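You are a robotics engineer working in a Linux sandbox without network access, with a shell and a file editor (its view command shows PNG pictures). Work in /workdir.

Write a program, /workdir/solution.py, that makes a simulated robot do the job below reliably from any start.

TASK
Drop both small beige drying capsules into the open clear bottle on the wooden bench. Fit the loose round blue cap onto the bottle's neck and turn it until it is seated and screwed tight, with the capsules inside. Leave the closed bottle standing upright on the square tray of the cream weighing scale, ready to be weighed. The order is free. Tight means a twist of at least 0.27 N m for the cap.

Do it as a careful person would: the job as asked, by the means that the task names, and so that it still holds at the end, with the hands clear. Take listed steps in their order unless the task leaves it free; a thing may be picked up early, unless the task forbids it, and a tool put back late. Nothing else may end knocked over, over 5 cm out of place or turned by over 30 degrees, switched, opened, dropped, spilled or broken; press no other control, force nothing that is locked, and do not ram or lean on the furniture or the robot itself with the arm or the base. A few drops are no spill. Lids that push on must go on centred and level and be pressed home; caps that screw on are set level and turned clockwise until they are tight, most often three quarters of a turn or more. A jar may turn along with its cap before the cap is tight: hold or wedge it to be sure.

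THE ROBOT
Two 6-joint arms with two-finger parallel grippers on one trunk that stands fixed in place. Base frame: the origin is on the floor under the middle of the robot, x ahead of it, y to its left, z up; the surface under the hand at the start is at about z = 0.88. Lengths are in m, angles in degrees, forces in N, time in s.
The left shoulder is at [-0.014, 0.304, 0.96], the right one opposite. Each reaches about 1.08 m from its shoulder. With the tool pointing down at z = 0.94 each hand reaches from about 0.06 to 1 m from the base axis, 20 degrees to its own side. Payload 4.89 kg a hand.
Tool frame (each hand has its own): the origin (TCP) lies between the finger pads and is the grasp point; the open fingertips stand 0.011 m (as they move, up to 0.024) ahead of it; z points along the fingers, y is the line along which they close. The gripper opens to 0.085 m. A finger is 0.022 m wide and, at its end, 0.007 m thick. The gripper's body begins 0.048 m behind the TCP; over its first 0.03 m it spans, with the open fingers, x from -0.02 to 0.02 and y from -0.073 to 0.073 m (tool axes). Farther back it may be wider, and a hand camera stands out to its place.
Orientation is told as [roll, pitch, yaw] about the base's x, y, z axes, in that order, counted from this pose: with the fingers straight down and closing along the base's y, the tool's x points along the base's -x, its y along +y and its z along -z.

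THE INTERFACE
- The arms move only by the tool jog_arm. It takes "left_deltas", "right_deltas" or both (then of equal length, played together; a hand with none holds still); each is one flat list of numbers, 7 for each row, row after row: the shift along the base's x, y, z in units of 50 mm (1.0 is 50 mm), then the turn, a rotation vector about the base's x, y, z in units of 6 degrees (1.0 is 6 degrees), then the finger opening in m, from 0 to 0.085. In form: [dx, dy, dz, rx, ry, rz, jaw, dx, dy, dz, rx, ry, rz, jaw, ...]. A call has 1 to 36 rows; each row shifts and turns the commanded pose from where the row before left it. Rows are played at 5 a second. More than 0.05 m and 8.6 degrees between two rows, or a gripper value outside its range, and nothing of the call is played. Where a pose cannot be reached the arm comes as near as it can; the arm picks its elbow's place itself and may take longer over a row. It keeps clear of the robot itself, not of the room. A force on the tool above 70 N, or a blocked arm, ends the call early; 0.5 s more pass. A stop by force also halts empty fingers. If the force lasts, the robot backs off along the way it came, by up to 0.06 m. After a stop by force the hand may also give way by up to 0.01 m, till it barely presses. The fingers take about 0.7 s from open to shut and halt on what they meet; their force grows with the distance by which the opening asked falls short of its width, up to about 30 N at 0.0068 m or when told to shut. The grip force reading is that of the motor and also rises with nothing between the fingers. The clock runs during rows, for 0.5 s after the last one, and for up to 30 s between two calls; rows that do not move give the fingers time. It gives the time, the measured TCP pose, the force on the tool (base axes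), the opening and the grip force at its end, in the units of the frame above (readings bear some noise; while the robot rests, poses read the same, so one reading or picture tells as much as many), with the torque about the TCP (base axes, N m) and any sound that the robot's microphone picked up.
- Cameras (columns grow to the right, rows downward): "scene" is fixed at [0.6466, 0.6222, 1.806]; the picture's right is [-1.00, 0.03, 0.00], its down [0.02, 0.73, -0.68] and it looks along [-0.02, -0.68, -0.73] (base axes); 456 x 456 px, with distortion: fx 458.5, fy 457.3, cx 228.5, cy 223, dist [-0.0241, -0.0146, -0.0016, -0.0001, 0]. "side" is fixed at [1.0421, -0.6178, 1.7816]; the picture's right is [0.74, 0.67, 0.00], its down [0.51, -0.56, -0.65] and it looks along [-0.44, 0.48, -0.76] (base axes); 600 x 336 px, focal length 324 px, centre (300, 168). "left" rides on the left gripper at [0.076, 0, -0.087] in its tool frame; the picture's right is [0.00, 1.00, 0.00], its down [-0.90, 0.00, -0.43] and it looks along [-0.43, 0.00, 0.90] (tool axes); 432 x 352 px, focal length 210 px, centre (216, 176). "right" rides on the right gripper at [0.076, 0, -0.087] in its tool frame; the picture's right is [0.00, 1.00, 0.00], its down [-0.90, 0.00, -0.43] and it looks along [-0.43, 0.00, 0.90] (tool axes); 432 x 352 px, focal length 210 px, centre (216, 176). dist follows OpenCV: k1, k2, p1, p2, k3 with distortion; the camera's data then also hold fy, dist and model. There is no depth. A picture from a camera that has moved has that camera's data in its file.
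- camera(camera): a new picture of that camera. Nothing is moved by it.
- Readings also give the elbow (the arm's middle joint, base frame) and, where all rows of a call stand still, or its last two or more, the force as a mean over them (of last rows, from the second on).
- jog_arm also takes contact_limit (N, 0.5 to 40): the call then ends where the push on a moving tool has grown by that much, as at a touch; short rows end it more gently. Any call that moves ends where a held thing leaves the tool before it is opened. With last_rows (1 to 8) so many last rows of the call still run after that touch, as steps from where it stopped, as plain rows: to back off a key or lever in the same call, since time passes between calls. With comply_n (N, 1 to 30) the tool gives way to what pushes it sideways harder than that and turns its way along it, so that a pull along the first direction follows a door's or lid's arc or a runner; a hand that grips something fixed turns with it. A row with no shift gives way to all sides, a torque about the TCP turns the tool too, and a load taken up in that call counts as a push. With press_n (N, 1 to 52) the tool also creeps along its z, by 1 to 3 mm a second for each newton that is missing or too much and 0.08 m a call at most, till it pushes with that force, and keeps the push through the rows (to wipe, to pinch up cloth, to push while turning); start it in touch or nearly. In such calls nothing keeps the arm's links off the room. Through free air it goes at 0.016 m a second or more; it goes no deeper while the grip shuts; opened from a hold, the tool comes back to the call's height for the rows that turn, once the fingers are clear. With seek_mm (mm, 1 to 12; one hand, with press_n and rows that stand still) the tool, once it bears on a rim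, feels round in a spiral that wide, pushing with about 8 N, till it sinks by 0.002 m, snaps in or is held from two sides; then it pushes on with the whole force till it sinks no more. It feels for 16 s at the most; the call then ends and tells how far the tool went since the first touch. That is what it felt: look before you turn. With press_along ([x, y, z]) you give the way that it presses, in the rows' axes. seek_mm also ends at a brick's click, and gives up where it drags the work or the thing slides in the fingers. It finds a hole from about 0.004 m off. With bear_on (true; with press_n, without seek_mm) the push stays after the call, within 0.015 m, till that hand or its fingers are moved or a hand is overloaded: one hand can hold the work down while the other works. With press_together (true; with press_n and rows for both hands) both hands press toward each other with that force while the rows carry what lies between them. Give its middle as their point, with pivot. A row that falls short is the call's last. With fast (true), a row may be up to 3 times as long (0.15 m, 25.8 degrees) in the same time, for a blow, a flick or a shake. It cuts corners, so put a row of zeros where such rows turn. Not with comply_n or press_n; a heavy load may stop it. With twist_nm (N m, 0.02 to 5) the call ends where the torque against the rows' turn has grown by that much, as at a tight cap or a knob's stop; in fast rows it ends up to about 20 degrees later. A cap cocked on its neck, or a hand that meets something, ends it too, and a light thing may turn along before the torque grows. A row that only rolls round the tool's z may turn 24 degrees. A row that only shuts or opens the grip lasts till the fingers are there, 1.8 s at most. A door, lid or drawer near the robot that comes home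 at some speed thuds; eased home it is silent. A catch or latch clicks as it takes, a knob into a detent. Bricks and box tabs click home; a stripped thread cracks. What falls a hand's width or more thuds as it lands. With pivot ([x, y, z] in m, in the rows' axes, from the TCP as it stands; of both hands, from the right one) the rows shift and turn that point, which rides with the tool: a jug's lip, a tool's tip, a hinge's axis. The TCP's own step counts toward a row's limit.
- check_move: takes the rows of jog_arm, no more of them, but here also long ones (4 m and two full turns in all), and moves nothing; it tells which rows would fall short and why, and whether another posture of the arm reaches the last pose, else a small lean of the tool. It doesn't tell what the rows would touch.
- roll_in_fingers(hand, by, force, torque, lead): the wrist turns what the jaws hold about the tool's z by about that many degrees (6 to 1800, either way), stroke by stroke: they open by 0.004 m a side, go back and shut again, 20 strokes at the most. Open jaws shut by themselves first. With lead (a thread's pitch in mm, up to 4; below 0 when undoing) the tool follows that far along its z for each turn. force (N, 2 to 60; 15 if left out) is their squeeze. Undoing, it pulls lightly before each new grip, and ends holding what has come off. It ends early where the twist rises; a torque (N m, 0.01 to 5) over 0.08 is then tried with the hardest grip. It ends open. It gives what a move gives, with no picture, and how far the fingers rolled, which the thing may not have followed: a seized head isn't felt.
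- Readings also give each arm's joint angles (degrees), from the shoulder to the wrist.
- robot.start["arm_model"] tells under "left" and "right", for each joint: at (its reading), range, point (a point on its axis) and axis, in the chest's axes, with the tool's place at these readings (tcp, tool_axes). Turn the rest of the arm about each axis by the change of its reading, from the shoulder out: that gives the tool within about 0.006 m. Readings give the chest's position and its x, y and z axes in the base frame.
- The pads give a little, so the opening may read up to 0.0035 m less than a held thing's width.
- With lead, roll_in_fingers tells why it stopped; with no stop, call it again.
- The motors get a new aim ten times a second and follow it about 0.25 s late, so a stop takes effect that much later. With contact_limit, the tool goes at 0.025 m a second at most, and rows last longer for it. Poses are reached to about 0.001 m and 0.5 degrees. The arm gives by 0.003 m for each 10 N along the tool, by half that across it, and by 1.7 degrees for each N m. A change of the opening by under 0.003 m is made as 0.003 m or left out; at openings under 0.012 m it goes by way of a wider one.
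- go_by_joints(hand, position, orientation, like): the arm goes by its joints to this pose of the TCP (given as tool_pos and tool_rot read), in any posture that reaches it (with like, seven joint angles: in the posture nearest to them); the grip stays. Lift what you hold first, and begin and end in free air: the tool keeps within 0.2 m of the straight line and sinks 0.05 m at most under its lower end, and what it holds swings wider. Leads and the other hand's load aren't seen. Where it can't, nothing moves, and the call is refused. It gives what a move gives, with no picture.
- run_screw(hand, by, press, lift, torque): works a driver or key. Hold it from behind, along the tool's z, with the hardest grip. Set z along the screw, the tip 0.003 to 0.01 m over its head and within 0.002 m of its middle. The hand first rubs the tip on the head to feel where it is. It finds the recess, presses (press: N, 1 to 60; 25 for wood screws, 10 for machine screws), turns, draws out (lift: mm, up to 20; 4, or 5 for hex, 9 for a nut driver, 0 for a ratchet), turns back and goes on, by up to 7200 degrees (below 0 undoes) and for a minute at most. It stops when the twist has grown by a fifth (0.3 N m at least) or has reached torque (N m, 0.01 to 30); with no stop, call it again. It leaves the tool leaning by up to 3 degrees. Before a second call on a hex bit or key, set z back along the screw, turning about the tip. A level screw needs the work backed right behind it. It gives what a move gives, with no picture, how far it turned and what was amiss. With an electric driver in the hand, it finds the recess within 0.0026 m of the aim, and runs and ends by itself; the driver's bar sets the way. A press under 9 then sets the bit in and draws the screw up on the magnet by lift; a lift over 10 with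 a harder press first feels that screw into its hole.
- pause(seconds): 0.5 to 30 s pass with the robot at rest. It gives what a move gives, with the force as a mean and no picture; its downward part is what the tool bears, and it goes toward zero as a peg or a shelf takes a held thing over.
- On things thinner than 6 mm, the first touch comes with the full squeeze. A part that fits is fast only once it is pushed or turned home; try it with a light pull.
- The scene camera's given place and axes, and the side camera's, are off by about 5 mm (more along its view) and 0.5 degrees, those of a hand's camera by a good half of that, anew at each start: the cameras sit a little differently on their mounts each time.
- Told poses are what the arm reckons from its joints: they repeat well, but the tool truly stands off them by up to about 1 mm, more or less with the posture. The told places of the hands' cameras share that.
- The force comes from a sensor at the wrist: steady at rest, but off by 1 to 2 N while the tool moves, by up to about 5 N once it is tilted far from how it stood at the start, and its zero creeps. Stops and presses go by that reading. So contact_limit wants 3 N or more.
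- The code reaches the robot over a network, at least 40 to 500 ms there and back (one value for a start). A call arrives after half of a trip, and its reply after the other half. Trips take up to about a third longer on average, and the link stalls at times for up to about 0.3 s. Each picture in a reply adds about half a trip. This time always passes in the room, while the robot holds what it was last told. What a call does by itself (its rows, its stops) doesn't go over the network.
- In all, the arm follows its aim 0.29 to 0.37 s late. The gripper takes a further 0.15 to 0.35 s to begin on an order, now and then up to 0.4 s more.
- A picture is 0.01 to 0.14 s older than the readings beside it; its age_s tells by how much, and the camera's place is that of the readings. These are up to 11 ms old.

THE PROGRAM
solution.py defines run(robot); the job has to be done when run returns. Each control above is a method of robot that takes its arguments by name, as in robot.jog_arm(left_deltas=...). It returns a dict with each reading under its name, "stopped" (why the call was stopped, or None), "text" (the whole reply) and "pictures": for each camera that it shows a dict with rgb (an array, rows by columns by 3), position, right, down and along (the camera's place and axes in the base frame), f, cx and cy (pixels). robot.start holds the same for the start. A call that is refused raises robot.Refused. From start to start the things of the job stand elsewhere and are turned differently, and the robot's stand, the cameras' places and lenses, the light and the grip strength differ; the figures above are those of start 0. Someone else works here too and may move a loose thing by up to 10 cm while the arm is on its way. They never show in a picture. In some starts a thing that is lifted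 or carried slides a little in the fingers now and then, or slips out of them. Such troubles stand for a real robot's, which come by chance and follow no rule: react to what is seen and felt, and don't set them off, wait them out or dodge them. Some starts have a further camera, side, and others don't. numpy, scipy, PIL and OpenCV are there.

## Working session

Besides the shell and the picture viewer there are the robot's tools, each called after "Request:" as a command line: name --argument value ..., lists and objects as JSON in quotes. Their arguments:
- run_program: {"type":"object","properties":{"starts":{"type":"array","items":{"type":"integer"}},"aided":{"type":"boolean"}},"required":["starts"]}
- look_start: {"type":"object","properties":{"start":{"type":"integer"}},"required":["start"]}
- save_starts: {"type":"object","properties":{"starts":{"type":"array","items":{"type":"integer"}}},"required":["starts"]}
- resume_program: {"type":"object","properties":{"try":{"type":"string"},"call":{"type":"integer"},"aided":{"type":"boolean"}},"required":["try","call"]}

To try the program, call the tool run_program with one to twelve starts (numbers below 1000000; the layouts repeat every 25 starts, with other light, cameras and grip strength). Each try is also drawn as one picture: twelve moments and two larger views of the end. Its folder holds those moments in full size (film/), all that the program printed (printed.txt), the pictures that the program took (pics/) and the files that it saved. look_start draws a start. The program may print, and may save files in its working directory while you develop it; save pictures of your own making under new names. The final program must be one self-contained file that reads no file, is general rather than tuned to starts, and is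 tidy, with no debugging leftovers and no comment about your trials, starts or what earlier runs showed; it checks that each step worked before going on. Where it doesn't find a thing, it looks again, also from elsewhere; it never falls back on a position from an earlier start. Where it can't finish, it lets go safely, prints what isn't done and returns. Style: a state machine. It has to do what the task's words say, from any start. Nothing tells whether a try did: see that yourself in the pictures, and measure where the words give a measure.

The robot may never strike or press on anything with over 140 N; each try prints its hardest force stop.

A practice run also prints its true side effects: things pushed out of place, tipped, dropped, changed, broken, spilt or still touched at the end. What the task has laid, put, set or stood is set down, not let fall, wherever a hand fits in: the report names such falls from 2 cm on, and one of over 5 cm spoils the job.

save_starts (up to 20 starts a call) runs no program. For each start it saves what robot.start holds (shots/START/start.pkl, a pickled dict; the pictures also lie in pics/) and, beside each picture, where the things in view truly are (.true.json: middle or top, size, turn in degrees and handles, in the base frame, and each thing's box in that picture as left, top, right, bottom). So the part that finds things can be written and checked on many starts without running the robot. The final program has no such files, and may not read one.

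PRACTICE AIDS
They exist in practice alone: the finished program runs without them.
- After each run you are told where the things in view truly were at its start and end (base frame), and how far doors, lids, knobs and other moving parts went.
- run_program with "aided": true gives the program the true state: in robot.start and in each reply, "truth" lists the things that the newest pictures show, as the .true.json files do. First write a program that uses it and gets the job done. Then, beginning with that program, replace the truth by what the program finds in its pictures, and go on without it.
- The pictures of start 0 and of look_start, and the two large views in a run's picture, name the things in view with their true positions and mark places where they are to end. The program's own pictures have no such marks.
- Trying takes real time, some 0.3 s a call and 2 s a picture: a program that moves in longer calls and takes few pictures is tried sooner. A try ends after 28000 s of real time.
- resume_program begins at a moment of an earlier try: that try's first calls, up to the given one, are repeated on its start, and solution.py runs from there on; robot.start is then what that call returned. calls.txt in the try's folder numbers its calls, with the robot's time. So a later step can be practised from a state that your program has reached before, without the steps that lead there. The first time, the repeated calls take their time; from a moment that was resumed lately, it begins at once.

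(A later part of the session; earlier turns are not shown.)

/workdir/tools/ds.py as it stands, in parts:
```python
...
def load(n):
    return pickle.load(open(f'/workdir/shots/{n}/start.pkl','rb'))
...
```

```bash
cd /workdir && tail -n 45 src/e_job.py; cat exp/rec.py exp/dev.py; cat tools/rd.py tools/vw.py tools/bytag.py tools/acc.py; ls exp tools
```

```text
                        arm.grip(WIDE if arm.sideways else max(arm.opening, 0.045))
                    if arm is not self.holder("bottle") and not (arm.load and self.closure is Closure.LOOSE):
                        self.withdraw(arm)
                return
            except Trouble as further:
                trouble = further

    def lose(self, slip):
        self.last_seen = slip.where
        if slip.name == "bottle":
            self.bottle = None
        if slip.name == "capsule" and self.bottle is not None and apart(slip.where, self.bottle) < 0.05:
            self.perhaps_inside += 1

    def give_up(self):
        """Sets down what the hands hold, takes them clear and tells what is left to do."""
        for arm in self.arms:
            try:
                if arm.load:
                    self.put_away(arm)
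                self.withdraw(arm)
            except Trouble as trouble:
                print(f"Could not clear the {arm.name} hand: {trouble}.")
        undone = [f"{2 - self.inside} of the capsules did not get into the bottle"] * (self.inside < 2)
        undone += [self.closure.value] * (self.closure is not Closure.TIGHT)
        print("Not done: " + "; ".join(undone + ["the bottle does not stand on the tray"]) + ".")

    def put_away(self, arm):
        if arm.load.name == "bottle":
            spot, opening = self.bottle, WIDE
        elif self.closure is not Closure.OFF:
            return arm.release(CAP.opening)
        else:
            kind = CAP if arm.load.name == "cap" else CAPSULE
            self.use(arm)
            places = self.free_places(arm.position, 0.06)[0]
            spot = next((place for place in places if self.bottle is None or apart(place, self.bottle) > 0.12), places[0])
            arm.load.place, opening = arm.load.place - tool_axes(0, arm.load.tilt).T @ UP * kind.height / 2, kind.opening
        foot = arm.position + arm.axes @ arm.load.place
        arm.move(arm.bearing_load(at_height(spot, foot[2]), arm.pose.yaw), 0.12)
        return self.set_down(arm, BENCH_Z, opening)


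def run(robot):
    Job(robot).run()


class Recorder:
    """Development only: logs every call."""
    def __init__(self, robot):
        self._r, self.start, self.Refused, self.log, self.tag = robot, robot.start, robot.Refused, [], ''
        self._add('start', {}, robot.start)
    def _add(self, name, kw, rep):
        self.log.append(dict(call=name, tag=self.tag, kw={k: (v if not k.endswith('deltas') else np.reshape(v, (-1, 7))) for k, v in kw.items()},
                             rep={k: (v if k != 'pictures' else {c: {a: b for a, b in p.items() if a != 'rgb'} for c, p in v.items()}) for k, v in rep.items()}))
    def __getattr__(self, name):
        def call(**kw):
            try:
                rep = getattr(self._r, name)(**kw)
            except self.Refused as e:
                self._add(name, kw, {'refused': str(e)})
                raise
            self._add(name, kw, rep)
            return rep
        return call
    def save(self):
        import pickle
        pickle.dump(self.log, open('rec.pkl', 'wb'))


def run(robot):
    import time, sys
    rec = Recorder(robot)
    job = Job(rec)
    inner = job.next_state
    rec.states = []
    def tagged(state):
        method = getattr(job, state.name.lower())
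        def call():
            rec.states.append(state.name.lower())
            return method()
        setattr(job, state.name.lower(), call)
    for state in State:
        if state is not State.DONE:
            tagged(state)
    add = rec._add
    def _add(name, kw, rep):
        f, names = sys._getframe(), []
        while f:
            if isinstance(f.f_locals.get('self'), Job): names.append(f.f_code.co_name)
            f = f.f_back
        rec.tag = '/'.join(reversed(names[:-1]))
        add(name, kw, rep)
        rec.log[-1]['job'] = dict(bottle=job.bottle, off={a.name: a.eye.offset.copy() for a in job.arms},
                                  load={a.name: a.load and dict(vars(a.load)) for a in job.arms}, inside=job.inside, tray=job.tray)
    rec._add = _add
    try:
        DEV(job) if 'DEV' in globals() else job.run()
    finally:
        rec.save()
        print(' '.join(s[:4] + s[s.find('_'):][:5] * ('_' in s) for s in rec.states), 'cpu %.0f' % time.process_time())
"""Recorded pictures with tags, tool poses and truth."""
import pickle, glob, os, sys, json, numpy as np, cv2
sys.path.insert(0,'/workdir/tools')
from mont import montage
def lib(*parts):
    src=''.join(open(f'/workdir/src/{p}').read() for p in sorted(os.listdir('/workdir/src')) if p.endswith('.py') and (not parts or p[0] in parts))
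    open('/workdir/tools/_lib.py','w').write(src)
    import importlib, _lib
    return importlib.reload(_lib)
def runs(pat='007_*'):
    return sorted(glob.glob(f'/workdir/runs/{pat}'),key=lambda d:(d.split('/')[-1][:3],int(d.split('start')[-1])))
def shots(d):
    log=pickle.load(open(d+'/rec.pkl','rb'))
    fs=[f for f in sorted(glob.glob(d+'/pics/*.png')) if not os.path.basename(f).startswith('000')]
    rd=dict(log[0]['rep']); out=[]; k=0; known={}
    for cam,p in log[0]['rep']['pictures'].items():
        out.append(dict(tag='start',cam=cam,pic=dict(p),file=f'{d}/pics/000_{cam}.png',rd=dict(rd),truth=rd.get('truth',[]),run=d))
    for e in log[1:]:
        if e['call']=='camera':
            cam=e['kw']['camera']
            if k>=len(fs): break
            f=fs[k]; k+=1
            assert f.endswith(cam+'.png'),(f,cam)
            out.append(dict(tag=e['tag'],cam=cam,pic=dict(e['rep']['pictures'][cam]),file=f,rd=dict(rd),truth=e['rep'].get('truth',[]),run=d))
        else: rd.update(e['rep'])
    for s in out:
        s['name']=d.split('start')[-1]+':'+os.path.basename(s['file'])[:5]
    return out
def rgb(s):
    if 'rgb' not in s['pic']: s['pic']['rgb']=cv2.imread(s['file'])[...,::-1].copy()
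    return s['pic']['rgb']
def things(s,name):
    return [t for t in s['truth'] if t['name']==name]
def allshots(tags=None,pat='007_*',cam=None):
    return [s for d in runs(pat) for s in shots(d) if (tags is None or s['tag'] in tags) and (cam is None or s['cam']==cam)]
from rd import *
S=lib()
_wood={}
def view(s,off=np.zeros(3),gap=None):
    rgb(s); h=s['cam']; r,t,y=s['rd'][h+'_tool_rot']
    if gap is None: gap=s['rd'][h+'_grip_width'] if abs(s['rd'][h+'_gripper_force'])<8 else 0
    v=S.View(s['pic'],np.array(s['rd'][h+'_tool_pos']),S.tool_axes(y,t,r),off,gap)
    key=(s['run'],h)
    if key not in _wood:
        s0=[x for x in shots(s['run']) if x['cam']==h][0]; rgb(s0); r,t,y=s0['rd'][h+'_tool_rot']
        v0=S.View(s0['pic'],np.array(s0['rd'][h+'_tool_pos']),S.tool_axes(y,t,r),off,0)
        b=S.level_grid(S.WORK_LOW+0.1,S.WORK_HIGH-0.1,S.BENCH_Z,0.004); _wood[key]=np.median(v0.sample(v0.colours,b)[v0.shows(b)],axis=0)
    v.wood=_wood[key]
    return v
def track(ss):
    """carry the last known truth along"""
    known={}
    for s in ss:
        for n in ('sample bottle','cap','counting scale dish'):
            t=things(s,n)
            if t: known[n]=t[0]
        s['known']=dict(known)
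    return ss
def everything(pat='007_*'):
    return [s for d in runs(pat) for s in track(shots(d)) if s['cam'] in('left','right')]
import sys; sys.path.insert(0,'/workdir/tools')
from rd import *
tags=sys.argv[1].split(','); k=int(sys.argv[2]) if len(sys.argv)>2 else 0
pat=sys.argv[3] if len(sys.argv)>3 else '007_*'
ims=[];ls=[]
for d in runs(pat):
    ss=[s for s in shots(d) if s['tag'] in tags]
    if len(ss)>k: ims.append(rgb(ss[k])); ls.append(ss[k]['name'])
montage(ims,4,'/workdir/view/a.png',ls)
import sys; sys.path.insert(0,'/workdir/tools')
from vw import *
np.set_printoptions(precision=1,suppress=True,linewidth=200)
for d in runs(sys.argv[1]):
    log=pickle.load(open(d+'/rec.pkl','rb')); rd=dict(log[0]['rep']); T={}; out=[]; seat=None
    for i,e in enumerate(log[1:],1):
        r=e['rep']; rd.update(r); tag=e['tag']
        for t in r.get('truth',[]) if e['call']=='camera' else []:
            if t['name'] in('cap','sample bottle'): T[t['name']]=np.array(t['centre'])
        if e['call']=='jog_arm' and 'contact_limit' in e['kw']:
            h='left' if 'left_deltas' in e['kw'] else 'right'; ro,ti,ya=rd[h+'_tool_rot']; A=S.tool_axes(ya,ti,ro); p=np.array(rd[h+'_tool_pos'])
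            if tag=='drop_capsule' and T: out.append('drop %s'%((e['job']['bottle']-T['sample bottle'])[:2]*1e3))
            if tag=='seat_cap':
                pl=e['job']['load']['left']['place']
                out.append('seat ring %s place %s tcp-b %s z %.4f F %s'%((e['job']['bottle']-T['sample bottle'])[:2]*1e3 if T else '',pl*1e3,(p-e['job']['bottle'])[:2]*1e3,p[2],np.array(rd['left_contact_force'])))
            if tag=='carry_bottle/set_down': out.append('set foot %.1f'%(((p+A@e['job']['load']['right']['place'])[2]-0.975)*1e3))
        if 'seek_mm' in e['kw']: out.append('SEEK')
    print(d.split('/')[-1],'L',e['job']['off']['left']*1e3,'R',e['job']['off']['right']*1e3,'|',' | '.join(out))
exp:
base.py
dev.py
e1.py
e2.py
e3.py
e4.py
e5.py
rec.py

tools:
_lib.py
acc.py
bytag.py
ds.py
mont.py
pics.py
rd.py
showlog.py
vw.py
```

```bash
cd /workdir && ls runs/008_start7 && cat runs/008_start7/calls.txt | cut -c1-150 | sed -n 70,125p
```

```text
calls.txt
film
film.png
pics
printed.txt
rec.pkl
solution.py
70 132.6 s jog_arm
71 132.8 s camera
72 139.0 s jog_arm
73 139.2 s camera
74 145.2 s jog_arm
75 145.4 s camera
76 147.9 s jog_arm
77 152.0 s jog_arm
78 152.2 s camera
79 154.6 s jog_arm
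80 157.1 s jog_arm
81 157.4 s camera
82 161.4 s jog_arm
83 163.7 s jog_arm
84 166.8 s jog_arm
85 167.0 s camera
86 168.6 s jog_arm
87 170.7 s jog_arm
88 170.9 s camera
89 173.7 s jog_arm
90 176.1 s jog_arm
91 179.0 s jog_arm
92 184.9 s jog_arm
93 185.1 s camera
94 187.1 s jog_arm
95 188.6 s jog_arm
96 190.1 s jog_arm
97 192.3 s jog_arm
98 192.5 s camera
99 197.8 s jog_arm
100 198.0 s camera
101 206.2 s jog_arm
102 208.2 s jog_arm
103 216.0 s jog_arm
104 218.2 s jog_arm
105 226.3 s jog_arm
106 228.2 s jog_arm
107 236.1 s jog_arm
108 238.3 s jog_arm
109 241.8 s jog_arm
110 242.9 s jog_arm
111 244.0 s jog_arm
112 245.1 s jog_arm
113 246.2 s jog_arm
114 247.3 s jog_arm
115 248.8 s jog_arm
116 250.4 s jog_arm
117 255.5 s jog_arm
118 257.2 s jog_arm
119 257.4 s camera
120 260.6 s jog_arm
121 260.8 s camera
122 265.4 s jog_arm
123 265.6 s camera
124 269.7 s jog_arm
125 269.9 s camera
```

```bash
cd /workdir && cat > tools/tl.py <<'E'
"""tl.py RUN TAGPREFIX[,..] : timeline of calls"""
import sys,pickle,numpy as np
np.set_printoptions(precision=1,suppress=True,linewidth=220)
log=pickle.load(open(f'/workdir/runs/{sys.argv[1]}/rec.pkl','rb'))
sel=sys.argv[2].split(',') if len(sys.argv)>2 else ['']
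rd=dict(log[0]['rep'])
for i,e in enumerate(log[1:],1):
    r=e['rep']; rd.update(r)
    if sel[0][:1].isdigit():
        if not int(sel[0])<=i<=int(sel[1]): continue
    elif not any(e['tag'].startswith(s) for s in sel): continue
    kw=e['kw']; h=kw.get('camera') or kw.get('hand') or ('left' if 'left_deltas' in kw else 'right')
    opt={k:v for k,v in kw.items() if not k.endswith('deltas') and k not in('camera','pivot','hand','like','position','orientation')}
    ld=e.get('job',{}).get('load',{}).get(h)
    if e['call']=='camera':
        T=[(t['name'][:7],np.array(t['centre'])*1e3) for t in r.get('truth',[]) if t['name'] in('cap','sample bottle') or 'desic' in t['name'] or 'capsul' in t['name']]
        print(i,e['tag'][-34:],'CAM',h[0],*[f'{n}{c}' for n,c in T])
    else:
        print(i,e['tag'][-34:],h[0],opt or '',np.array(rd[h+'_tool_pos'])*1e3,np.array(rd[h+'_tool_rot']),'w%.1f'%(rd[h+'_grip_width']*1e3),'F',np.array(rd[h+'_contact_force']),'Tz%.2f'%rd[h+'_torque'][2],ld['place']*1e3 if ld else '',(r.get('stopped') or r.get('refused') or '')[:90])
E
python3 tools/tl.py 008_start7 seat_cap,screw_cap; python3 tools/tl.py 008_start23 seat_cap
```

```text
91 seat_cap/sight_bottle l  [ 406.1  189.4 1080. ] [  0.1  -0.3 -33.6] w46.7 F [ 0.4  0.  -0.6] Tz-0.01 [ 0.7 -0.  14.8] 
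92 seat_cap/sight_bottle l  [ 605.5   43.4 1080.1] [-0.1  0.  89.7] w46.7 F [-0.2  0.8 -0.2] Tz0.00 [ 0.7 -0.  14.8] 
93 seat_cap/sight_bottle CAM l desicca[599.  15. 900.] sample [605.   5. 948.] desicca[615.  -9. 900.] cap[ 606.   43. 1065.]
94 seat_cap l  [ 604.1    4.9 1060.2] [-0.1  0.  90.2] w46.7 F [ 0.2  0.5 -0.2] Tz0.03 [ 0.2 -0.3 15.4] 
95 seat_cap l  [ 605.1    5.5 1052.4] [-0.1  0.  90.2] w46.7 F [0.2 0.  0.3] Tz0.02 [ 0.2 -0.3 15.4] 
96 seat_cap l  [ 604.3    4.8 1052.6] [-0.1  0.  90.2] w46.7 F [0.2 0.5 0.3] Tz0.02 [ 0.2 -0.3 15.4] 
97 seat_cap l {'contact_limit': 5} [ 604.5    5.  1044.1] [-0.1  0.  90.2] w46.7 F [0.1 0.2 1. ] Tz0.00 [ 0.2 -0.3 15.4] stopped in row 7 (left hand): the force on the tool changed by as much as was asked; the c
98 seat_cap CAM l desicca[599.  15. 900.] sample [605.   5. 948.] desicca[615.  -9. 900.] cap[ 604.    4. 1029.]
99 seat_cap l {'press_n': 8, 'seek_mm': 4} [ 605.2    5.6 1028. ] [ 0.1 -0.1 89.8] w46.7 F [-0.1  0.8  1. ] Tz0.01 [ 0.3 -0.3 15.3] stopped in row 4 (left hand): it sank and bears again, or is held from two sides; the comm
100 seat_cap CAM l desicca[599.  14. 900.] sample [605.   5. 948.] desicca[615. -10. 900.] cap[ 605.    5. 1013.]
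101 screw_cap l {'press_n': 5, 'twist_nm': 0.15} [ 605.7    4.6 1026.2] [ -0.1  -0.2 -90.3] w46.7 F [-1.8 -0.7  4.6] Tz0.05 [ 0.2 -0.4 15.3] 
102 screw_cap/regrip_cap l  [ 605.5    4.5 1026.2] [  0.   -0.2 -90.3] w56.8 F [0.2 0.2 0.7] Tz0.01  
103 screw_cap/regrip_cap l  [ 605.8    5.1 1024.1] [ 0.2  0.  90. ] w56.8 F [-0.2  0.5  0.4] Tz0.00  
104 screw_cap/regrip_cap l  [ 605.9    5.4 1024.3] [ 0.5  0.1 90. ] w46.7 F [-2.2 -0.4  0.2] Tz0.01  
105 screw_cap l {'press_n': 5, 'twist_nm': 0.15} [ 606.1    4.8 1022.5] [  0.    0.3 -89.8] w46.7 F [-3.   1.9  4.9] Tz0.05 [ 0.5  0.  11.3] 
106 screw_cap/regrip_cap l  [ 605.9    5.  1022.4] [  0.1   0.2 -89.8] w56.8 F [ 0.  -0.2 -0.3] Tz0.01  
107 screw_cap/regrip_cap l  [ 606.1    4.  1020.4] [ 0.3 -0.1 89.9] w56.8 F [ 0.  -0.2 -0.2] Tz-0.01  
108 screw_cap/regrip_cap l  [ 605.8    4.2 1020.6] [ 0.5 -0.1 89.8] w46.7 F [-2.2 -0.8  0.3] Tz0.00  
109 screw_cap l {'press_n': 5, 'twist_nm': 0.15} [ 604.7    4.7 1020.2] [ 0.4 -0.1 38.2] w46.7 F [ 0.  -0.3  0.4] Tz-0.21 [-0.6  0.  11.2] stopped in row 12 (left hand): the torque grew by the amount asked; the commanded pose is 
110 screw_cap l  [ 604.6    4.8 1020.2] [ 0.4 -0.1 36.2] w46.7 F [0.3 0.5 0.3] Tz0.25 [-0.6  0.  11.2] 
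111 screw_cap l  [ 604.6    4.8 1020.1] [ 0.4 -0.1 33.3] w46.7 F [ 0.4  0.3 -0.2] Tz0.30 [-0.6  0.  11.2] 
112 screw_cap l  [ 604.6    4.8 1020.1] [ 0.4 -0.1 30.4] w46.7 F [ 0.1  0.2 -0.1] Tz0.35 [-0.6  0.  11.2] 
113 screw_cap l  [ 604.6    4.9 1020.1] [ 0.4 -0.1 27.6] w46.7 F [ 0.4 -0.3 -0.4] Tz0.40 [-0.6  0.  11.2] 
114 screw_cap l  [ 604.6    4.9 1020. ] [ 0.4 -0.2 24.7] w46.7 F [-0.2  0.4 -0.1] Tz0.47 [-0.6  0.  11.2] 
115 screw_cap l  [ 604.5    4.9 1020.1] [ 0.4 -0.2 23.6] w57.6 F [ 0.5  0.4 -0.1] Tz0.02  
116 screw_cap l  [ 604.4    4.7 1079.6] [-0.1 -0.2 23.6] w57.6 F [-0.1  0.5 -0.8] Tz-0.02  
107 seat_cap/sight_bottle l  [ 345.9  139.2 1080.1] [ -0.1   0.  -44.5] w46.5 F [ 0.   0.2 -0.6] Tz-0.03 [ 0.6 -0.  14.4] 
108 seat_cap/sight_bottle l  [ 420.6  -43.1 1079.6] [ 0.  -0.2 90.1] w46.5 F [ 0.   0.4 -0.5] Tz-0.01 [ 0.6 -0.  14.4] 
109 seat_cap/sight_bottle CAM l desicca[420. -88. 900.] sample [421. -81. 948.] desicca[411. -71. 894.] cap[ 421.  -43. 1065.]
110 seat_cap l  [ 421.1  -81.9 1060.6] [ 0.2  0.4 90.1] w46.5 F [-0.1  0.2 -0.1] Tz-0.01 [ 0.1  0.4 15.1] 
111 seat_cap l  [ 421.3  -82.6 1052.1] [-0.1 -0.2 89.7] w46.5 F [0.2 0.4 0.3] Tz0.00 [ 0.1  0.4 15.1] 
112 seat_cap l  [ 421.   -81.9 1051.8] [-0.1 -0.2 90.3] w46.5 F [0.2 0.1 0.1] Tz0.00 [ 0.1  0.4 15.1] 
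113 seat_cap l  [ 421.5  -82.2 1052.5] [ 0.4  0.  89.7] w46.5 F [ 0.2 -0.2 -0.1] Tz-0.01 [ 0.1  0.4 15.1] 
114 seat_cap l {'contact_limit': 5} [ 421.5  -82.4 1043.3] [ 0.4  0.  89.7] w46.5 F [ 0.4 -0.1  1. ] Tz-0.01 [ 0.1  0.4 15.1] stopped in row 8 (left hand): the force on the tool changed by as much as was asked; the c
115 seat_cap CAM l desicca[420. -88. 900.] sample [421. -81. 948.] desicca[411. -71. 894.] cap[ 422.  -82. 1029.]
116 seat_cap l {'press_n': 8, 'seek_mm': 4} [ 420.5  -81.7 1028. ] [ 0.1  0.1 89.7] w46.5 F [0.2 0.  1. ] Tz-0.02 [-0.1  0.5 15.2] stopped in row 4 (left hand): it sank and bears again, or is held from two sides; the comm
117 seat_cap CAM l desicca[420. -89. 900.] sample [421. -82. 948.] desicca[411. -71. 894.] cap[ 421.  -82. 1013.]
```

Request:
run_program --starts '[8,9,10,11,12,13,14,15,17,20,24,29]' --aided true

```text
start 8: the program ran to its end; ended at 482 s after 268 calls; force stops 0; side effects: sample bottle tipped; picture: runs/009_start8/film.png
truly, at the start (base frame, m): desiccant capsule middle [0.329, -0.13, 0.895], turned 171.0 degrees; sample bottle middle [0.366, 0.06, 0.948], turned 143.0 degrees; desiccant capsule middle [0.266, 0.071, 0.895], turned 100.0 degrees; counting scale dish top [0.92, -0.17, 0.975], turned -90.0 degrees; cap middle [0.337, 0.19, 0.893], turned -90.0 degrees; ground spacer middle [0.507, 0.2, 0.886], turned -78.0 degrees; sanding block middle [0.427, 0.31, 0.895], turned -10.0 degrees; hex bolt middle [0.53, -0.174, 0.887], turned -89.0 degrees; large nut middle [0.542, -0.096, 0.888], turned -96.0 degrees
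truly, at the end (base frame, m): desiccant capsule middle [0.461, 0.007, 0.892], turned 72.0 degrees; sample bottle middle [0.465, 0.005, 0.914], turned 55.0 degrees; desiccant capsule middle [0.424, 0.028, 0.893], turned -121.0 degrees; counting scale dish top [0.92, -0.17, 0.975], turned -90.0 degrees; counting scale zero button middle [0.755, -0.195, 0.93], slid to -0.0 (shut 0.0, open 0.004); large nut middle [0.632, -0.096, 0.888], turned -97.0 degrees; hex bolt middle [0.653, -0.174, 0.887], turned -83.0 degrees; counting scale piece dial middle [0.748, -0.258, 0.922], turned to 0.0 degrees (shut 0.0, open 180.0); large nut middle [0.679, -0.05, 0.888], turned -86.0 degrees; large nut middle [0.633, -0.05, 0.888], turned -96.0 degrees; large nut middle [0.542, -0.096, 0.888], turned -96.0 degrees; cap middle [0.517, -0.027, 0.913], turned -138.0 degrees; hex bolt middle [0.53, -0.174, 0.887], turned -89.0 degrees; counting scale pan middle [0.92, -0.17, 0.979], slid to 0.0 (shut -0.003, open 0.014); hex bolt middle [0.619, -0.306, 0.887], turned -96.0 degrees; thickness gauge lever middle [0.928, 0.072, 1.152], turned to -0.0 degrees (shut 0.0, open 70.0)
truly, parts that move: thickness gauge switch turns from 0 (shut) to 90 (open) degrees: 0 at the start, 0 to 0 on the way, 0 at the end; thickness gauge lever turns from 0 (shut) to 70 (open) degrees: -0 at the start, -0 to -0 on the way, -0 at the end; hand tapper crank turns from 0 (shut) to 2345 (open) degrees: 0 at the start, 0 to 0 on the way, 0 at the end; thickness gauge plunger slides from 0 (shut) to 58 (open) mm: -0 at the start, -0 to -0 on the way, -0 at the end; hand tapper spindle slides from 0 (shut) to 11 (open) mm: 0 at the start, 0 to 0 on the way, 0 at the end; hand tapper carriage slides from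 0 (shut) to 100 (open) mm: 0 at the start, 0 to 0 on the way, 0 at the end; hand tapper oiler button slides from 0 (shut) to 4 (open) mm: -0 at the start, -0 to -0 on the way, -0 at the end; dowel collar steel dowel slides from 0 (shut) to 13 (open) mm: 0 at the start, 0 to 0 on the way, 0 at the end
The cap went round by 411 degrees and took 0.46 N m.
Could not stand the bottle on the tray: the bottle slipped out of the fingers.
Could not look over the bench: no bottle is to be seen.
Could not look over the bench: no bottle is to be seen.
Could not look over the bench: no bottle is to be seen.
Could not look over the bench: no bottle is to be seen.
Could not look over the bench: no bottle is to be seen.
Could not look over the bench: no bottle is to be seen.
Not done: the bottle does not stand on the tray.
surv find_tray pick_caps drop_caps pick_caps drop_caps hold_bott pick_cap seat_cap scre_cap carr_bott surv surv surv surv surv surv cpu 13

start 9: the program ran to its end; ended at 462 s after 183 calls; force stops 0; side effects: none; picture: runs/009_start9/film.png
truly, at the start (base frame, m): desiccant capsule middle [0.26, -0.053, 0.895], turned 174.0 degrees; sample bottle middle [0.409, 0.089, 0.948], turned -104.0 degrees; desiccant capsule middle [0.493, 0.016, 0.895], turned -69.0 degrees; counting scale dish top [0.87, -0.12, 0.975], turned -90.0 degrees; cap middle [0.372, 0.24, 0.893], turned -90.0 degrees; hex bolt middle [0.48, -0.124, 0.887], turned -89.0 degrees; hex bolt middle [0.518, -0.257, 0.887], turned -91.0 degrees; large nut middle [0.492, -0.046, 0.888], turned -96.0 degrees; ground spacer middle [0.542, 0.25, 0.886], turned -78.0 degrees; hex bolt middle [0.569, -0.256, 0.887], turned -96.0 degrees; sanding block middle [0.462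, 0.36, 0.895], turned -10.0 degrees; hex bolt middle [0.603, -0.124, 0.887], turned -83.0 degrees; large nut middle [0.582, -0.046, 0.888], turned -97.0 degrees; counting scale zero button middle [0.705, -0.145, 0.93], slid to -0.0 (shut 0.0, open 0.004); counting scale piece dial middle [0.698, -0.208, 0.922], turned to 0.0 degrees (shut 0.0, open 180.0); large nut middle [0.583, 0.0, 0.888], turned -96.0 degrees
truly, at the end (base frame, m): desiccant capsule middle [0.415, 0.081, 0.894], turned -11.0 degrees; sample bottle middle [0.409, 0.089, 0.948], turned -104.0 degrees; desiccant capsule middle [0.391, 0.094, 0.9], turned 66.0 degrees; counting scale dish top [0.87, -0.12, 0.975], turned -90.0 degrees; cap middle [0.52, 0.138, 0.893], turned 135.0 degrees; ground spacer middle [0.542, 0.25, 0.886], turned -78.0 degrees; large nut middle [0.583, 0.0, 0.888], turned -96.0 degrees; large nut middle [0.629, 0.0, 0.888], turned -86.0 degrees; large nut middle [0.492, -0.046, 0.888], turned -96.0 degrees; large nut middle [0.582, -0.046, 0.888], turned -97.0 degrees; sanding block middle [0.462, 0.36, 0.895], turned -10.0 degrees; hex bolt middle [0.48, -0.124, 0.887], turned -89.0 degrees; thickness gauge switch middle [0.823, 0.18, 1.058], turned to 0.0 degrees (shut 0.0, open 90.0); hex bolt middle [0.603, -0.124, 0.887], turned -83.0 degrees; thickness gauge plunger middle [0.86, 0.18, 1.021], slid to -0.0 (shut 0.0, open 0.058); thickness gauge lever middle [0.878, 0.122, 1.152], turned to -0.0 degrees (shut 0.0, open 70.0)
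truly, parts that move: counting scale zero button slides from 0 (shut) to 4 (open) mm: -0 at the start, -0 to -0 on the way, -0 at the end; counting scale piece dial turns from 0 (shut) to 180 (open) degrees: 0 at the start, 0 to 0 on the way, 0 at the end; thickness gauge switch turns from 0 (shut) to 90 (open) degrees: 0 at the start, 0 to 0 on the way, 0 at the end; thickness gauge lever turns from 0 (shut) to 70 (open) degrees: -0 at the start, -0 to -0 on the way, -0 at the end; thickness gauge plunger slides from 0 (shut) to 58 (open) mm: -0 at the start, -0 to -0 on the way, -0 at the end; hand tapper crank turns from 0 (shut) to 2345 (open) degrees: 0 at the start, 0 to 0 on the way, 0 at the end; hand tapper spindle slides from 0 (shut) to 11 (open) mm: 0 at the start, 0 to 0 on the way, 0 at the end; dowel collar steel dowel slides from 0 (shut) to 13 (open) mm: 0 at the start, 0 to 0 on the way, 0 at the end
Could not set the cap on the neck: the cap slipped out of the fingers.
Could not set the cap on the neck: it does not go down over the neck.
Could not set the cap on the neck: it does not go down over the neck.
Could not set the cap on the neck: it does not go down over the neck.
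Could not set the cap on the neck: it does not go down over the neck.
Could not set the cap on the neck: it does not go down over the neck.
Not done: the cap is not on the bottle; the bottle does not stand on the tray.
surv find_tray pick_caps drop_caps pick_caps drop_caps hold_bott pick_cap seat_cap surv pick_cap hold_bott seat_cap seat_cap seat_cap seat_cap seat_cap cpu 5

start 10: the program ran to its end; ended at 258 s after 133 calls; force stops 0; side effects: none; picture: runs/009_start10/film.png
truly, at the start (base frame, m): desiccant capsule middle [0.442, 0.019, 0.895], turned 161.0 degrees; sample bottle middle [0.584, -0.065, 0.948], turned 144.0 degrees; desiccant capsule middle [0.525, -0.233, 0.895], turned 29.0 degrees; counting scale dish top [0.97, -0.22, 0.975], turned -90.0 degrees; cap middle [0.449, 0.14, 0.893], turned -90.0 degrees; sanding block middle [0.539, 0.26, 0.895], turned -10.0 degrees; ground spacer middle [0.619, 0.15, 0.886], turned -78.0 degrees; square nut blank middle [0.6, 0.38, 0.885], turned -90.0 degrees
truly, at the end (base frame, m): desiccant capsule middle [0.966, -0.232, 0.988], turned 126.0 degrees; sample bottle middle [0.962, -0.217, 1.042], turned 133.0 degrees; desiccant capsule middle [0.953, -0.213, 0.995], turned 57.0 degrees; counting scale dish top [0.97, -0.22, 0.974], turned -90.0 degrees; cap middle [0.962, -0.217, 1.103], turned -39.0 degrees; counting scale zero button middle [0.805, -0.245, 0.93], slid to -0.0 (shut 0.0, open 0.004); counting scale piece dial middle [0.798, -0.308, 0.922], turned to 0.0 degrees (shut 0.0, open 180.0); counting scale pan middle [0.97, -0.22, 0.978], slid to 0.001 (shut -0.003, open 0.014); counting scale switch middle [0.87, -0.362, 0.922], turned to -0.0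 degrees (shut 0.0, open 90.0); hex bolt middle [0.703, -0.224, 0.887], turned -83.0 degrees; large nut middle [0.682, -0.146, 0.888], turned -97.0 degrees; large nut middle [0.729, -0.1, 0.888], turned -86.0 degrees; hex bolt middle [0.669, -0.356, 0.887], turned -96.0 degrees; large nut middle [0.683, -0.1, 0.888], turned -96.0 degrees; hex bolt middle [0.618, -0.357, 0.887], turned -91.0 degrees; hex bolt middle [0.58, -0.224, 0.887], turned -89.0 degrees
truly, parts that move: thickness gauge switch turns from 0 (shut) to 90 (open) degrees: 0 at the start, 0 to 0 on the way, 0 at the end; hand tapper crank turns from 0 (shut) to 2345 (open) degrees: 0 at the start, 0 to 0 on the way, 0 at the end; thickness gauge lever turns from 0 (shut) to 70 (open) degrees: -0 at the start, -0 to -0 on the way, -0 at the end; thickness gauge plunger slides from 0 (shut) to 58 (open) mm: -0 at the start, -0 to -0 on the way, -0 at the end; hand tapper spindle slides from 0 (shut) to 11 (open) mm: 0 at the start, 0 to 0 on the way, 0 at the end; hand tapper oiler button slides from 0 (shut) to 4 (open) mm: -0 at the start, -0 to -0 on the way, -0 at the end; hand tapper carriage slides from 0 (shut) to 100 (open) mm: 0 at the start, 0 to 0 on the way, 0 at the end; dowel collar steel dowel slides from 0 (shut) to 13 (open) mm: 0 at the start, 0 to 0 on the way, 0 at the end
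The cap went round by 411 degrees and took 0.46 N m.
Done: the closed bottle stands on the tray with both capsules in it.
surv find_tray pick_caps drop_caps pick_caps drop_caps hold_bott pick_cap seat_cap scre_cap carr_bott cpu 4

start 11: the program ran to its end; ended at 311 s after 134 calls; force stops 0; side effects: none; picture: runs/009_start11/film.png
truly, at the start (base frame, m): desiccant capsule middle [0.428, -0.293, 0.895], turned 152.0 degrees; sample bottle middle [0.33, 0.034, 0.948], turned 69.0 degrees; desiccant capsule middle [0.295, -0.179, 0.895], turned -45.0 degrees; counting scale dish top [0.92, -0.22, 0.975], turned -90.0 degrees; cap middle [0.323, 0.14, 0.893], turned -90.0 degrees; ground spacer middle [0.493, 0.15, 0.886], turned -78.0 degrees; sanding block middle [0.413, 0.26, 0.895], turned -10.0 degrees
truly, at the end (base frame, m): desiccant capsule middle [0.906, -0.227, 0.988], turned -82.0 degrees; sample bottle middle [0.912, -0.215, 1.042], turned 30.0 degrees; desiccant capsule middle [0.907, -0.202, 0.988], turned -90.0 degrees; counting scale dish top [0.92, -0.22, 0.974], turned -90.0 degrees; cap middle [0.912, -0.215, 1.103], turned -58.0 degrees; counting scale zero button middle [0.755, -0.245, 0.93], slid to -0.0 (shut 0.0, open 0.004); counting scale piece dial middle [0.748, -0.308, 0.922], turned to 0.0 degrees (shut 0.0, open 180.0); counting scale pan middle [0.92, -0.22, 0.978], slid to 0.001 (shut -0.003, open 0.014); counting scale switch middle [0.82, -0.362, 0.922], turned to -0.0 degrees (shut 0.0, open 90.0); hex bolt middle [0.653, -0.224, 0.887], turned -83.0 degrees; large nut middle [0.632, -0.146, 0.888], turned -97.0 degrees; large nut middle [0.679, -0.1, 0.888], turned -86.0 degrees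; hex bolt middle [0.619, -0.356, 0.887], turned -96.0 degrees; large nut middle [0.633, -0.1, 0.888], turned -96.0 degrees; hex bolt middle [0.568, -0.357, 0.887], turned -91.0 degrees; hex bolt middle [0.53, -0.224, 0.887], turned -89.0 degrees
truly, parts that move: thickness gauge switch turns from 0 (shut) to 90 (open) degrees: 0 at the start, 0 to 0 on the way, 0 at the end; hand tapper crank turns from 0 (shut) to 2345 (open) degrees: 0 at the start, 0 to 0 on the way, 0 at the end; thickness gauge lever turns from 0 (shut) to 70 (open) degrees: -0 at the start, -0 to -0 on the way, -0 at the end; thickness gauge plunger slides from 0 (shut) to 58 (open) mm: -0 at the start, -0 to -0 on the way, -0 at the end; hand tapper spindle slides from 0 (shut) to 11 (open) mm: 0 at the start, 0 to 0 on the way, 0 at the end; hand tapper carriage slides from 0 (shut) to 100 (open) mm: 0 at the start, 0 to 0 on the way, 0 at the end; hand tapper oiler button slides from 0 (shut) to 4 (open) mm: -0 at the start, -0 to -0 on the way, -0 at the end; dowel collar steel dowel slides from 0 (shut) to 13 (open) mm: 0 at the start, 0 to 0 on the way, 0 at the end
The cap went round by 410 degrees and took 0.50 N m.
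Done: the closed bottle stands on the tray with both capsules in it.
surv find_tray pick_caps drop_caps pick_caps drop_caps hold_bott pick_cap seat_cap scre_cap carr_bott cpu 4

start 12: the program ran to its end; ended at 492 s after 272 calls; force stops 0; side effects: sample bottle tipped; sample bottle was dropped, not set down; picture: runs/009_start12/film.png
truly, at the start (base frame, m): desiccant capsule middle [0.462, -0.204, 0.895], turned 42.0 degrees; sample bottle middle [0.659, 0.054, 0.948], turned -2.0 degrees; desiccant capsule middle [0.383, 0.035, 0.895], turned -66.0 degrees; counting scale dish top [0.92, -0.17, 0.975], turned -90.0 degrees; cap middle [0.541, 0.19, 0.893], turned -90.0 degrees; sanding block middle [0.631, 0.31, 0.895], turned -10.0 degrees; ground spacer middle [0.711, 0.2, 0.886], turned -78.0 degrees; thickness gauge switch middle [0.873, 0.13, 1.058], turned to 0.0 degrees (shut 0.0, open 90.0); square nut blank middle [0.55, 0.43, 0.885], turned -90.0 degrees; hand tapper crank middle [0.91, 0.347, 1.134], turned to 0.0 degrees (shut 0.0, open 2345.0); large nut middle [0.633, -0.05, 0.888], turned -96.0 degrees; thickness gauge lever middle [0.928, 0.072, 1.152], turned to -0.0 degrees (shut 0.0, open 70.0); square nut blank middle [0.61, 0.48, 0.885], turned -90.0 degrees; thickness gauge plunger middle [0.91, 0.13, 1.021], slid to -0.0 (shut 0.0, open 0.058); large nut middle [0.679, -0.05, 0.888], turned -86.0 degrees; large nut middle [0.542, -0.096, 0.888], turned -96.0 degrees
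truly, at the end (base frame, m): desiccant capsule middle [0.769, 0.028, 0.893], turned 145.0 degrees; sample bottle middle [0.766, 0.028, 0.914], turned -48.0 degrees; desiccant capsule middle [0.735, -0.005, 0.893], turned -48.0 degrees; counting scale dish top [0.92, -0.17, 0.975], turned -90.0 degrees; counting scale zero button middle [0.755, -0.195, 0.93], slid to -0.0 (shut 0.0, open 0.004); large nut middle [0.632, -0.096, 0.888], turned -97.0 degrees; hex bolt middle [0.653, -0.174, 0.887], turned -83.0 degrees; counting scale piece dial middle [0.748, -0.258, 0.922], turned to 0.0 degrees (shut 0.0, open 180.0); large nut middle [0.674, -0.051, 0.888], turned -84.0 degrees; large nut middle [0.633, -0.05, 0.888], turned -96.0 degrees; large nut middle [0.542, -0.096, 0.888], turned -96.0 degrees; hex bolt middle [0.53, -0.174, 0.887], turned -89.0 degrees; counting scale pan middle [0.92, -0.17, 0.979], slid to 0.0 (shut -0.003, open 0.014); hex bolt middle [0.619, -0.306, 0.887], turned -96.0 degrees; thickness gauge lever middle [0.928, 0.072, 1.152], turned to -0.0 degrees (shut 0.0, open 70.0); hex bolt middle [0.568, -0.307, 0.887], turned -91.0 degrees
truly, parts that move: thickness gauge switch turns from 0 (shut) to 90 (open) degrees: 0 at the start, 0 to 0 on the way, 0 at the end; hand tapper crank turns from 0 (shut) to 2345 (open) degrees: 0 at the start, 0 to 0 on the way, 0 at the end; thickness gauge lever turns from 0 (shut) to 70 (open) degrees: -0 at the start, -0 to -0 on the way, -0 at the end; thickness gauge plunger slides from 0 (shut) to 58 (open) mm: -0 at the start, -0 to -0 on the way, -0 at the end; hand tapper spindle slides from 0 (shut) to 11 (open) mm: 0 at the start, 0 to 0 on the way, 0 at the end; dowel collar steel dowel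 slides from 0 (shut) to 13 (open) mm: 0 at the start, 0 to 0 on the way, 0 at the end; bush housing bronze bush slides from 0 (shut) to 17 (open) mm: 0 at the start, 0 to 0 on the way, 0 at the end; counting scale zero button slides from 0 (shut) to 4 (open) mm: -0 at the start, -0 to -0 on the way, -0 at the end
The cap went round by 408 degrees and took 0.48 N m.
Could not stand the bottle on the tray: the bottle slipped out of the fingers.
Could not look over the bench: no bottle is to be seen.
Could not look over the bench: no bottle is to be seen.
Could not look over the bench: no bottle is to be seen.
Could not look over the bench: no bottle is to be seen.
Could not look over the bench: no bottle is to be seen.
Could not look over the bench: no bottle is to be seen.
Not done: the bottle does not stand on the tray.
surv find_tray pick_caps drop_caps pick_caps drop_caps hold_bott pick_cap seat_cap scre_cap carr_bott surv surv surv surv surv surv cpu 13

start 13: the program ran to its end; ended at 328 s after 131 calls; force stops 0; side effects: none; picture: runs/009_start13/film.png
truly, at the start (base frame, m): desiccant capsule middle [0.639, -0.059, 0.895], turned 83.0 degrees; sample bottle middle [0.431, 0.145, 0.948], turned -157.0 degrees; desiccant capsule middle [0.531, -0.106, 0.895], turned -54.0 degrees; counting scale dish top [0.97, -0.12, 0.975], turned -90.0 degrees; hex bolt middle [0.58, -0.124, 0.887], turned -89.0 degrees; large nut middle [0.592, -0.047, 0.888], turned -96.0 degrees; cap middle [0.475, 0.24, 0.893], turned -90.0 degrees; sanding block middle [0.565, 0.36, 0.895], turned -10.0 degrees; hex bolt middle [0.618, -0.257, 0.887], turned -91.0 degrees; large nut middle [0.682, -0.046, 0.888], turned -97.0 degrees; hex bolt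 middle [0.703, -0.124, 0.887], turned -83.0 degrees; large nut middle [0.683, 0.0, 0.888], turned -96.0 degrees; ground spacer middle [0.645, 0.25, 0.886], turned -78.0 degrees; hex bolt middle [0.669, -0.257, 0.887], turned -96.0 degrees; square nut blank middle [0.6, 0.48, 0.885], turned -90.0 degrees; large nut middle [0.729, -0.001, 0.888], turned -86.0 degrees
truly, at the end (base frame, m): desiccant capsule middle [0.97, -0.138, 1.022], turned 156.0 degrees; sample bottle middle [0.962, -0.122, 1.042], turned 176.0 degrees; desiccant capsule middle [0.965, -0.121, 0.994], turned -59.0 degrees; counting scale dish top [0.97, -0.12, 0.974], turned -90.0 degrees; cap middle [0.962, -0.122, 1.103], turned -24.0 degrees; counting scale zero button middle [0.805, -0.145, 0.93], slid to -0.0 (shut 0.0, open 0.004); counting scale piece dial middle [0.798, -0.208, 0.922], turned to 0.0 degrees (shut 0.0, open 180.0); counting scale pan middle [0.97, -0.12, 0.978], slid to 0.0011 (shut -0.003, open 0.014); counting scale switch middle [0.87, -0.262, 0.922], turned to -0.0 degrees (shut 0.0, open 90.0); hex bolt middle [0.703, -0.124, 0.887], turned -83.0 degrees; hex bolt middle [0.669, -0.257, 0.887], turned -96.0 degrees; large nut middle [0.682, -0.046, 0.888], turned -97.0 degrees; large nut middle [0.729, -0.001, 0.888], turned -86.0 degrees; large nut middle [0.683, 0.0, 0.888], turned -96.0 degrees; hex bolt middle [0.618, -0.257, 0.887], turned -91.0 degrees; hex bolt middle [0.58, -0.124, 0.887], turned -89.0 degrees
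truly, parts that move: thickness gauge switch turns from 0 (shut) to 90 (open) degrees: 0 at the start, 0 to 0 on the way, 0 at the end; thickness gauge lever turns from 0 (shut) to 70 (open) degrees: -0 at the start, -0 to -0 on the way, -0 at the end; thickness gauge plunger slides from 0 (shut) to 58 (open) mm: -0 at the start, -0 to -0 on the way, -0 at the end; hand tapper crank turns from 0 (shut) to 2345 (open) degrees: 0 at the start, 0 to 0 on the way, 0 at the end; counting scale piece dial turns from 0 (shut) to 180 (open) degrees: 0 at the start, 0 to 0 on the way, 0 at the end; counting scale zero button slides from 0 (shut) to 4 (open) mm: -0 at the start, -0 to -0 on the way, -0 at the end; counting scale switch turns from 0 (shut) to 90 (open) degrees: -0 at the start, -0 to -0 on the way, -0 at the end; counting scale pan slides from -3 (shut) to 14 (open) mm: 0 at the start, 0 to 1.5 on the way, 1.1 at the end
The cap went round by 412 degrees and took 0.46 N m.
Done: the closed bottle stands on the tray with both capsules in it.
surv find_tray pick_caps drop_caps pick_caps drop_caps hold_bott pick_cap seat_cap scre_cap carr_bott cpu 4

start 14: the program ran to its end; ended at 259 s after 129 calls; force stops 0; side effects: none; picture: runs/009_start14/film.png
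truly, at the start (base frame, m): desiccant capsule middle [0.492, -0.052, 0.895], turned 70.0 degrees; sample bottle middle [0.534, 0.088, 0.948], turned 98.0 degrees; desiccant capsule middle [0.328, 0.238, 0.895], turned 155.0 degrees; counting scale dish top [0.97, -0.12, 0.975], turned -90.0 degrees; cap middle [0.47, 0.24, 0.893], turned -90.0 degrees; sanding block middle [0.56, 0.36, 0.895], turned -10.0 degrees; ground spacer middle [0.64, 0.25, 0.886], turned -78.0 degrees; square nut blank middle [0.6, 0.48, 0.885], turned -90.0 degrees; hex bolt middle [0.58, -0.124, 0.887], turned -89.0 degrees
truly, at the end (base frame, m): desiccant capsule middle [0.959, -0.12, 0.994], turned -158.0 degrees; sample bottle middle [0.961, -0.121, 1.042], turned 76.0 degrees; desiccant capsule middle [0.962, -0.101, 0.994], turned 142.0 degrees; counting scale dish top [0.97, -0.12, 0.974], turned -90.0 degrees; cap middle [0.961, -0.121, 1.103], turned -66.0 degrees; counting scale pan middle [0.97, -0.12, 0.978], slid to 0.0011 (shut -0.003, open 0.014); counting scale switch middle [0.87, -0.262, 0.922], turned to -0.0 degrees (shut 0.0, open 90.0); hex bolt middle [0.703, -0.124, 0.887], turned -83.0 degrees; hex bolt middle [0.669, -0.257, 0.887], turned -96.0 degrees; large nut middle [0.682, -0.046, 0.888], turned -97.0 degrees; large nut middle [0.729, -0.001, 0.888], turned -86.0 degrees; large nut middle [0.683, 0.0, 0.888], turned -96.0 degrees; hex bolt middle [0.618, -0.257, 0.887], turned -91.0 degrees; hex bolt middle [0.58, -0.124, 0.887], turned -89.0 degrees; battery pack middle [0.68, -0.38, 0.909], turned -90.0 degrees; large nut middle [0.592, -0.047, 0.888], turned -96.0 degrees
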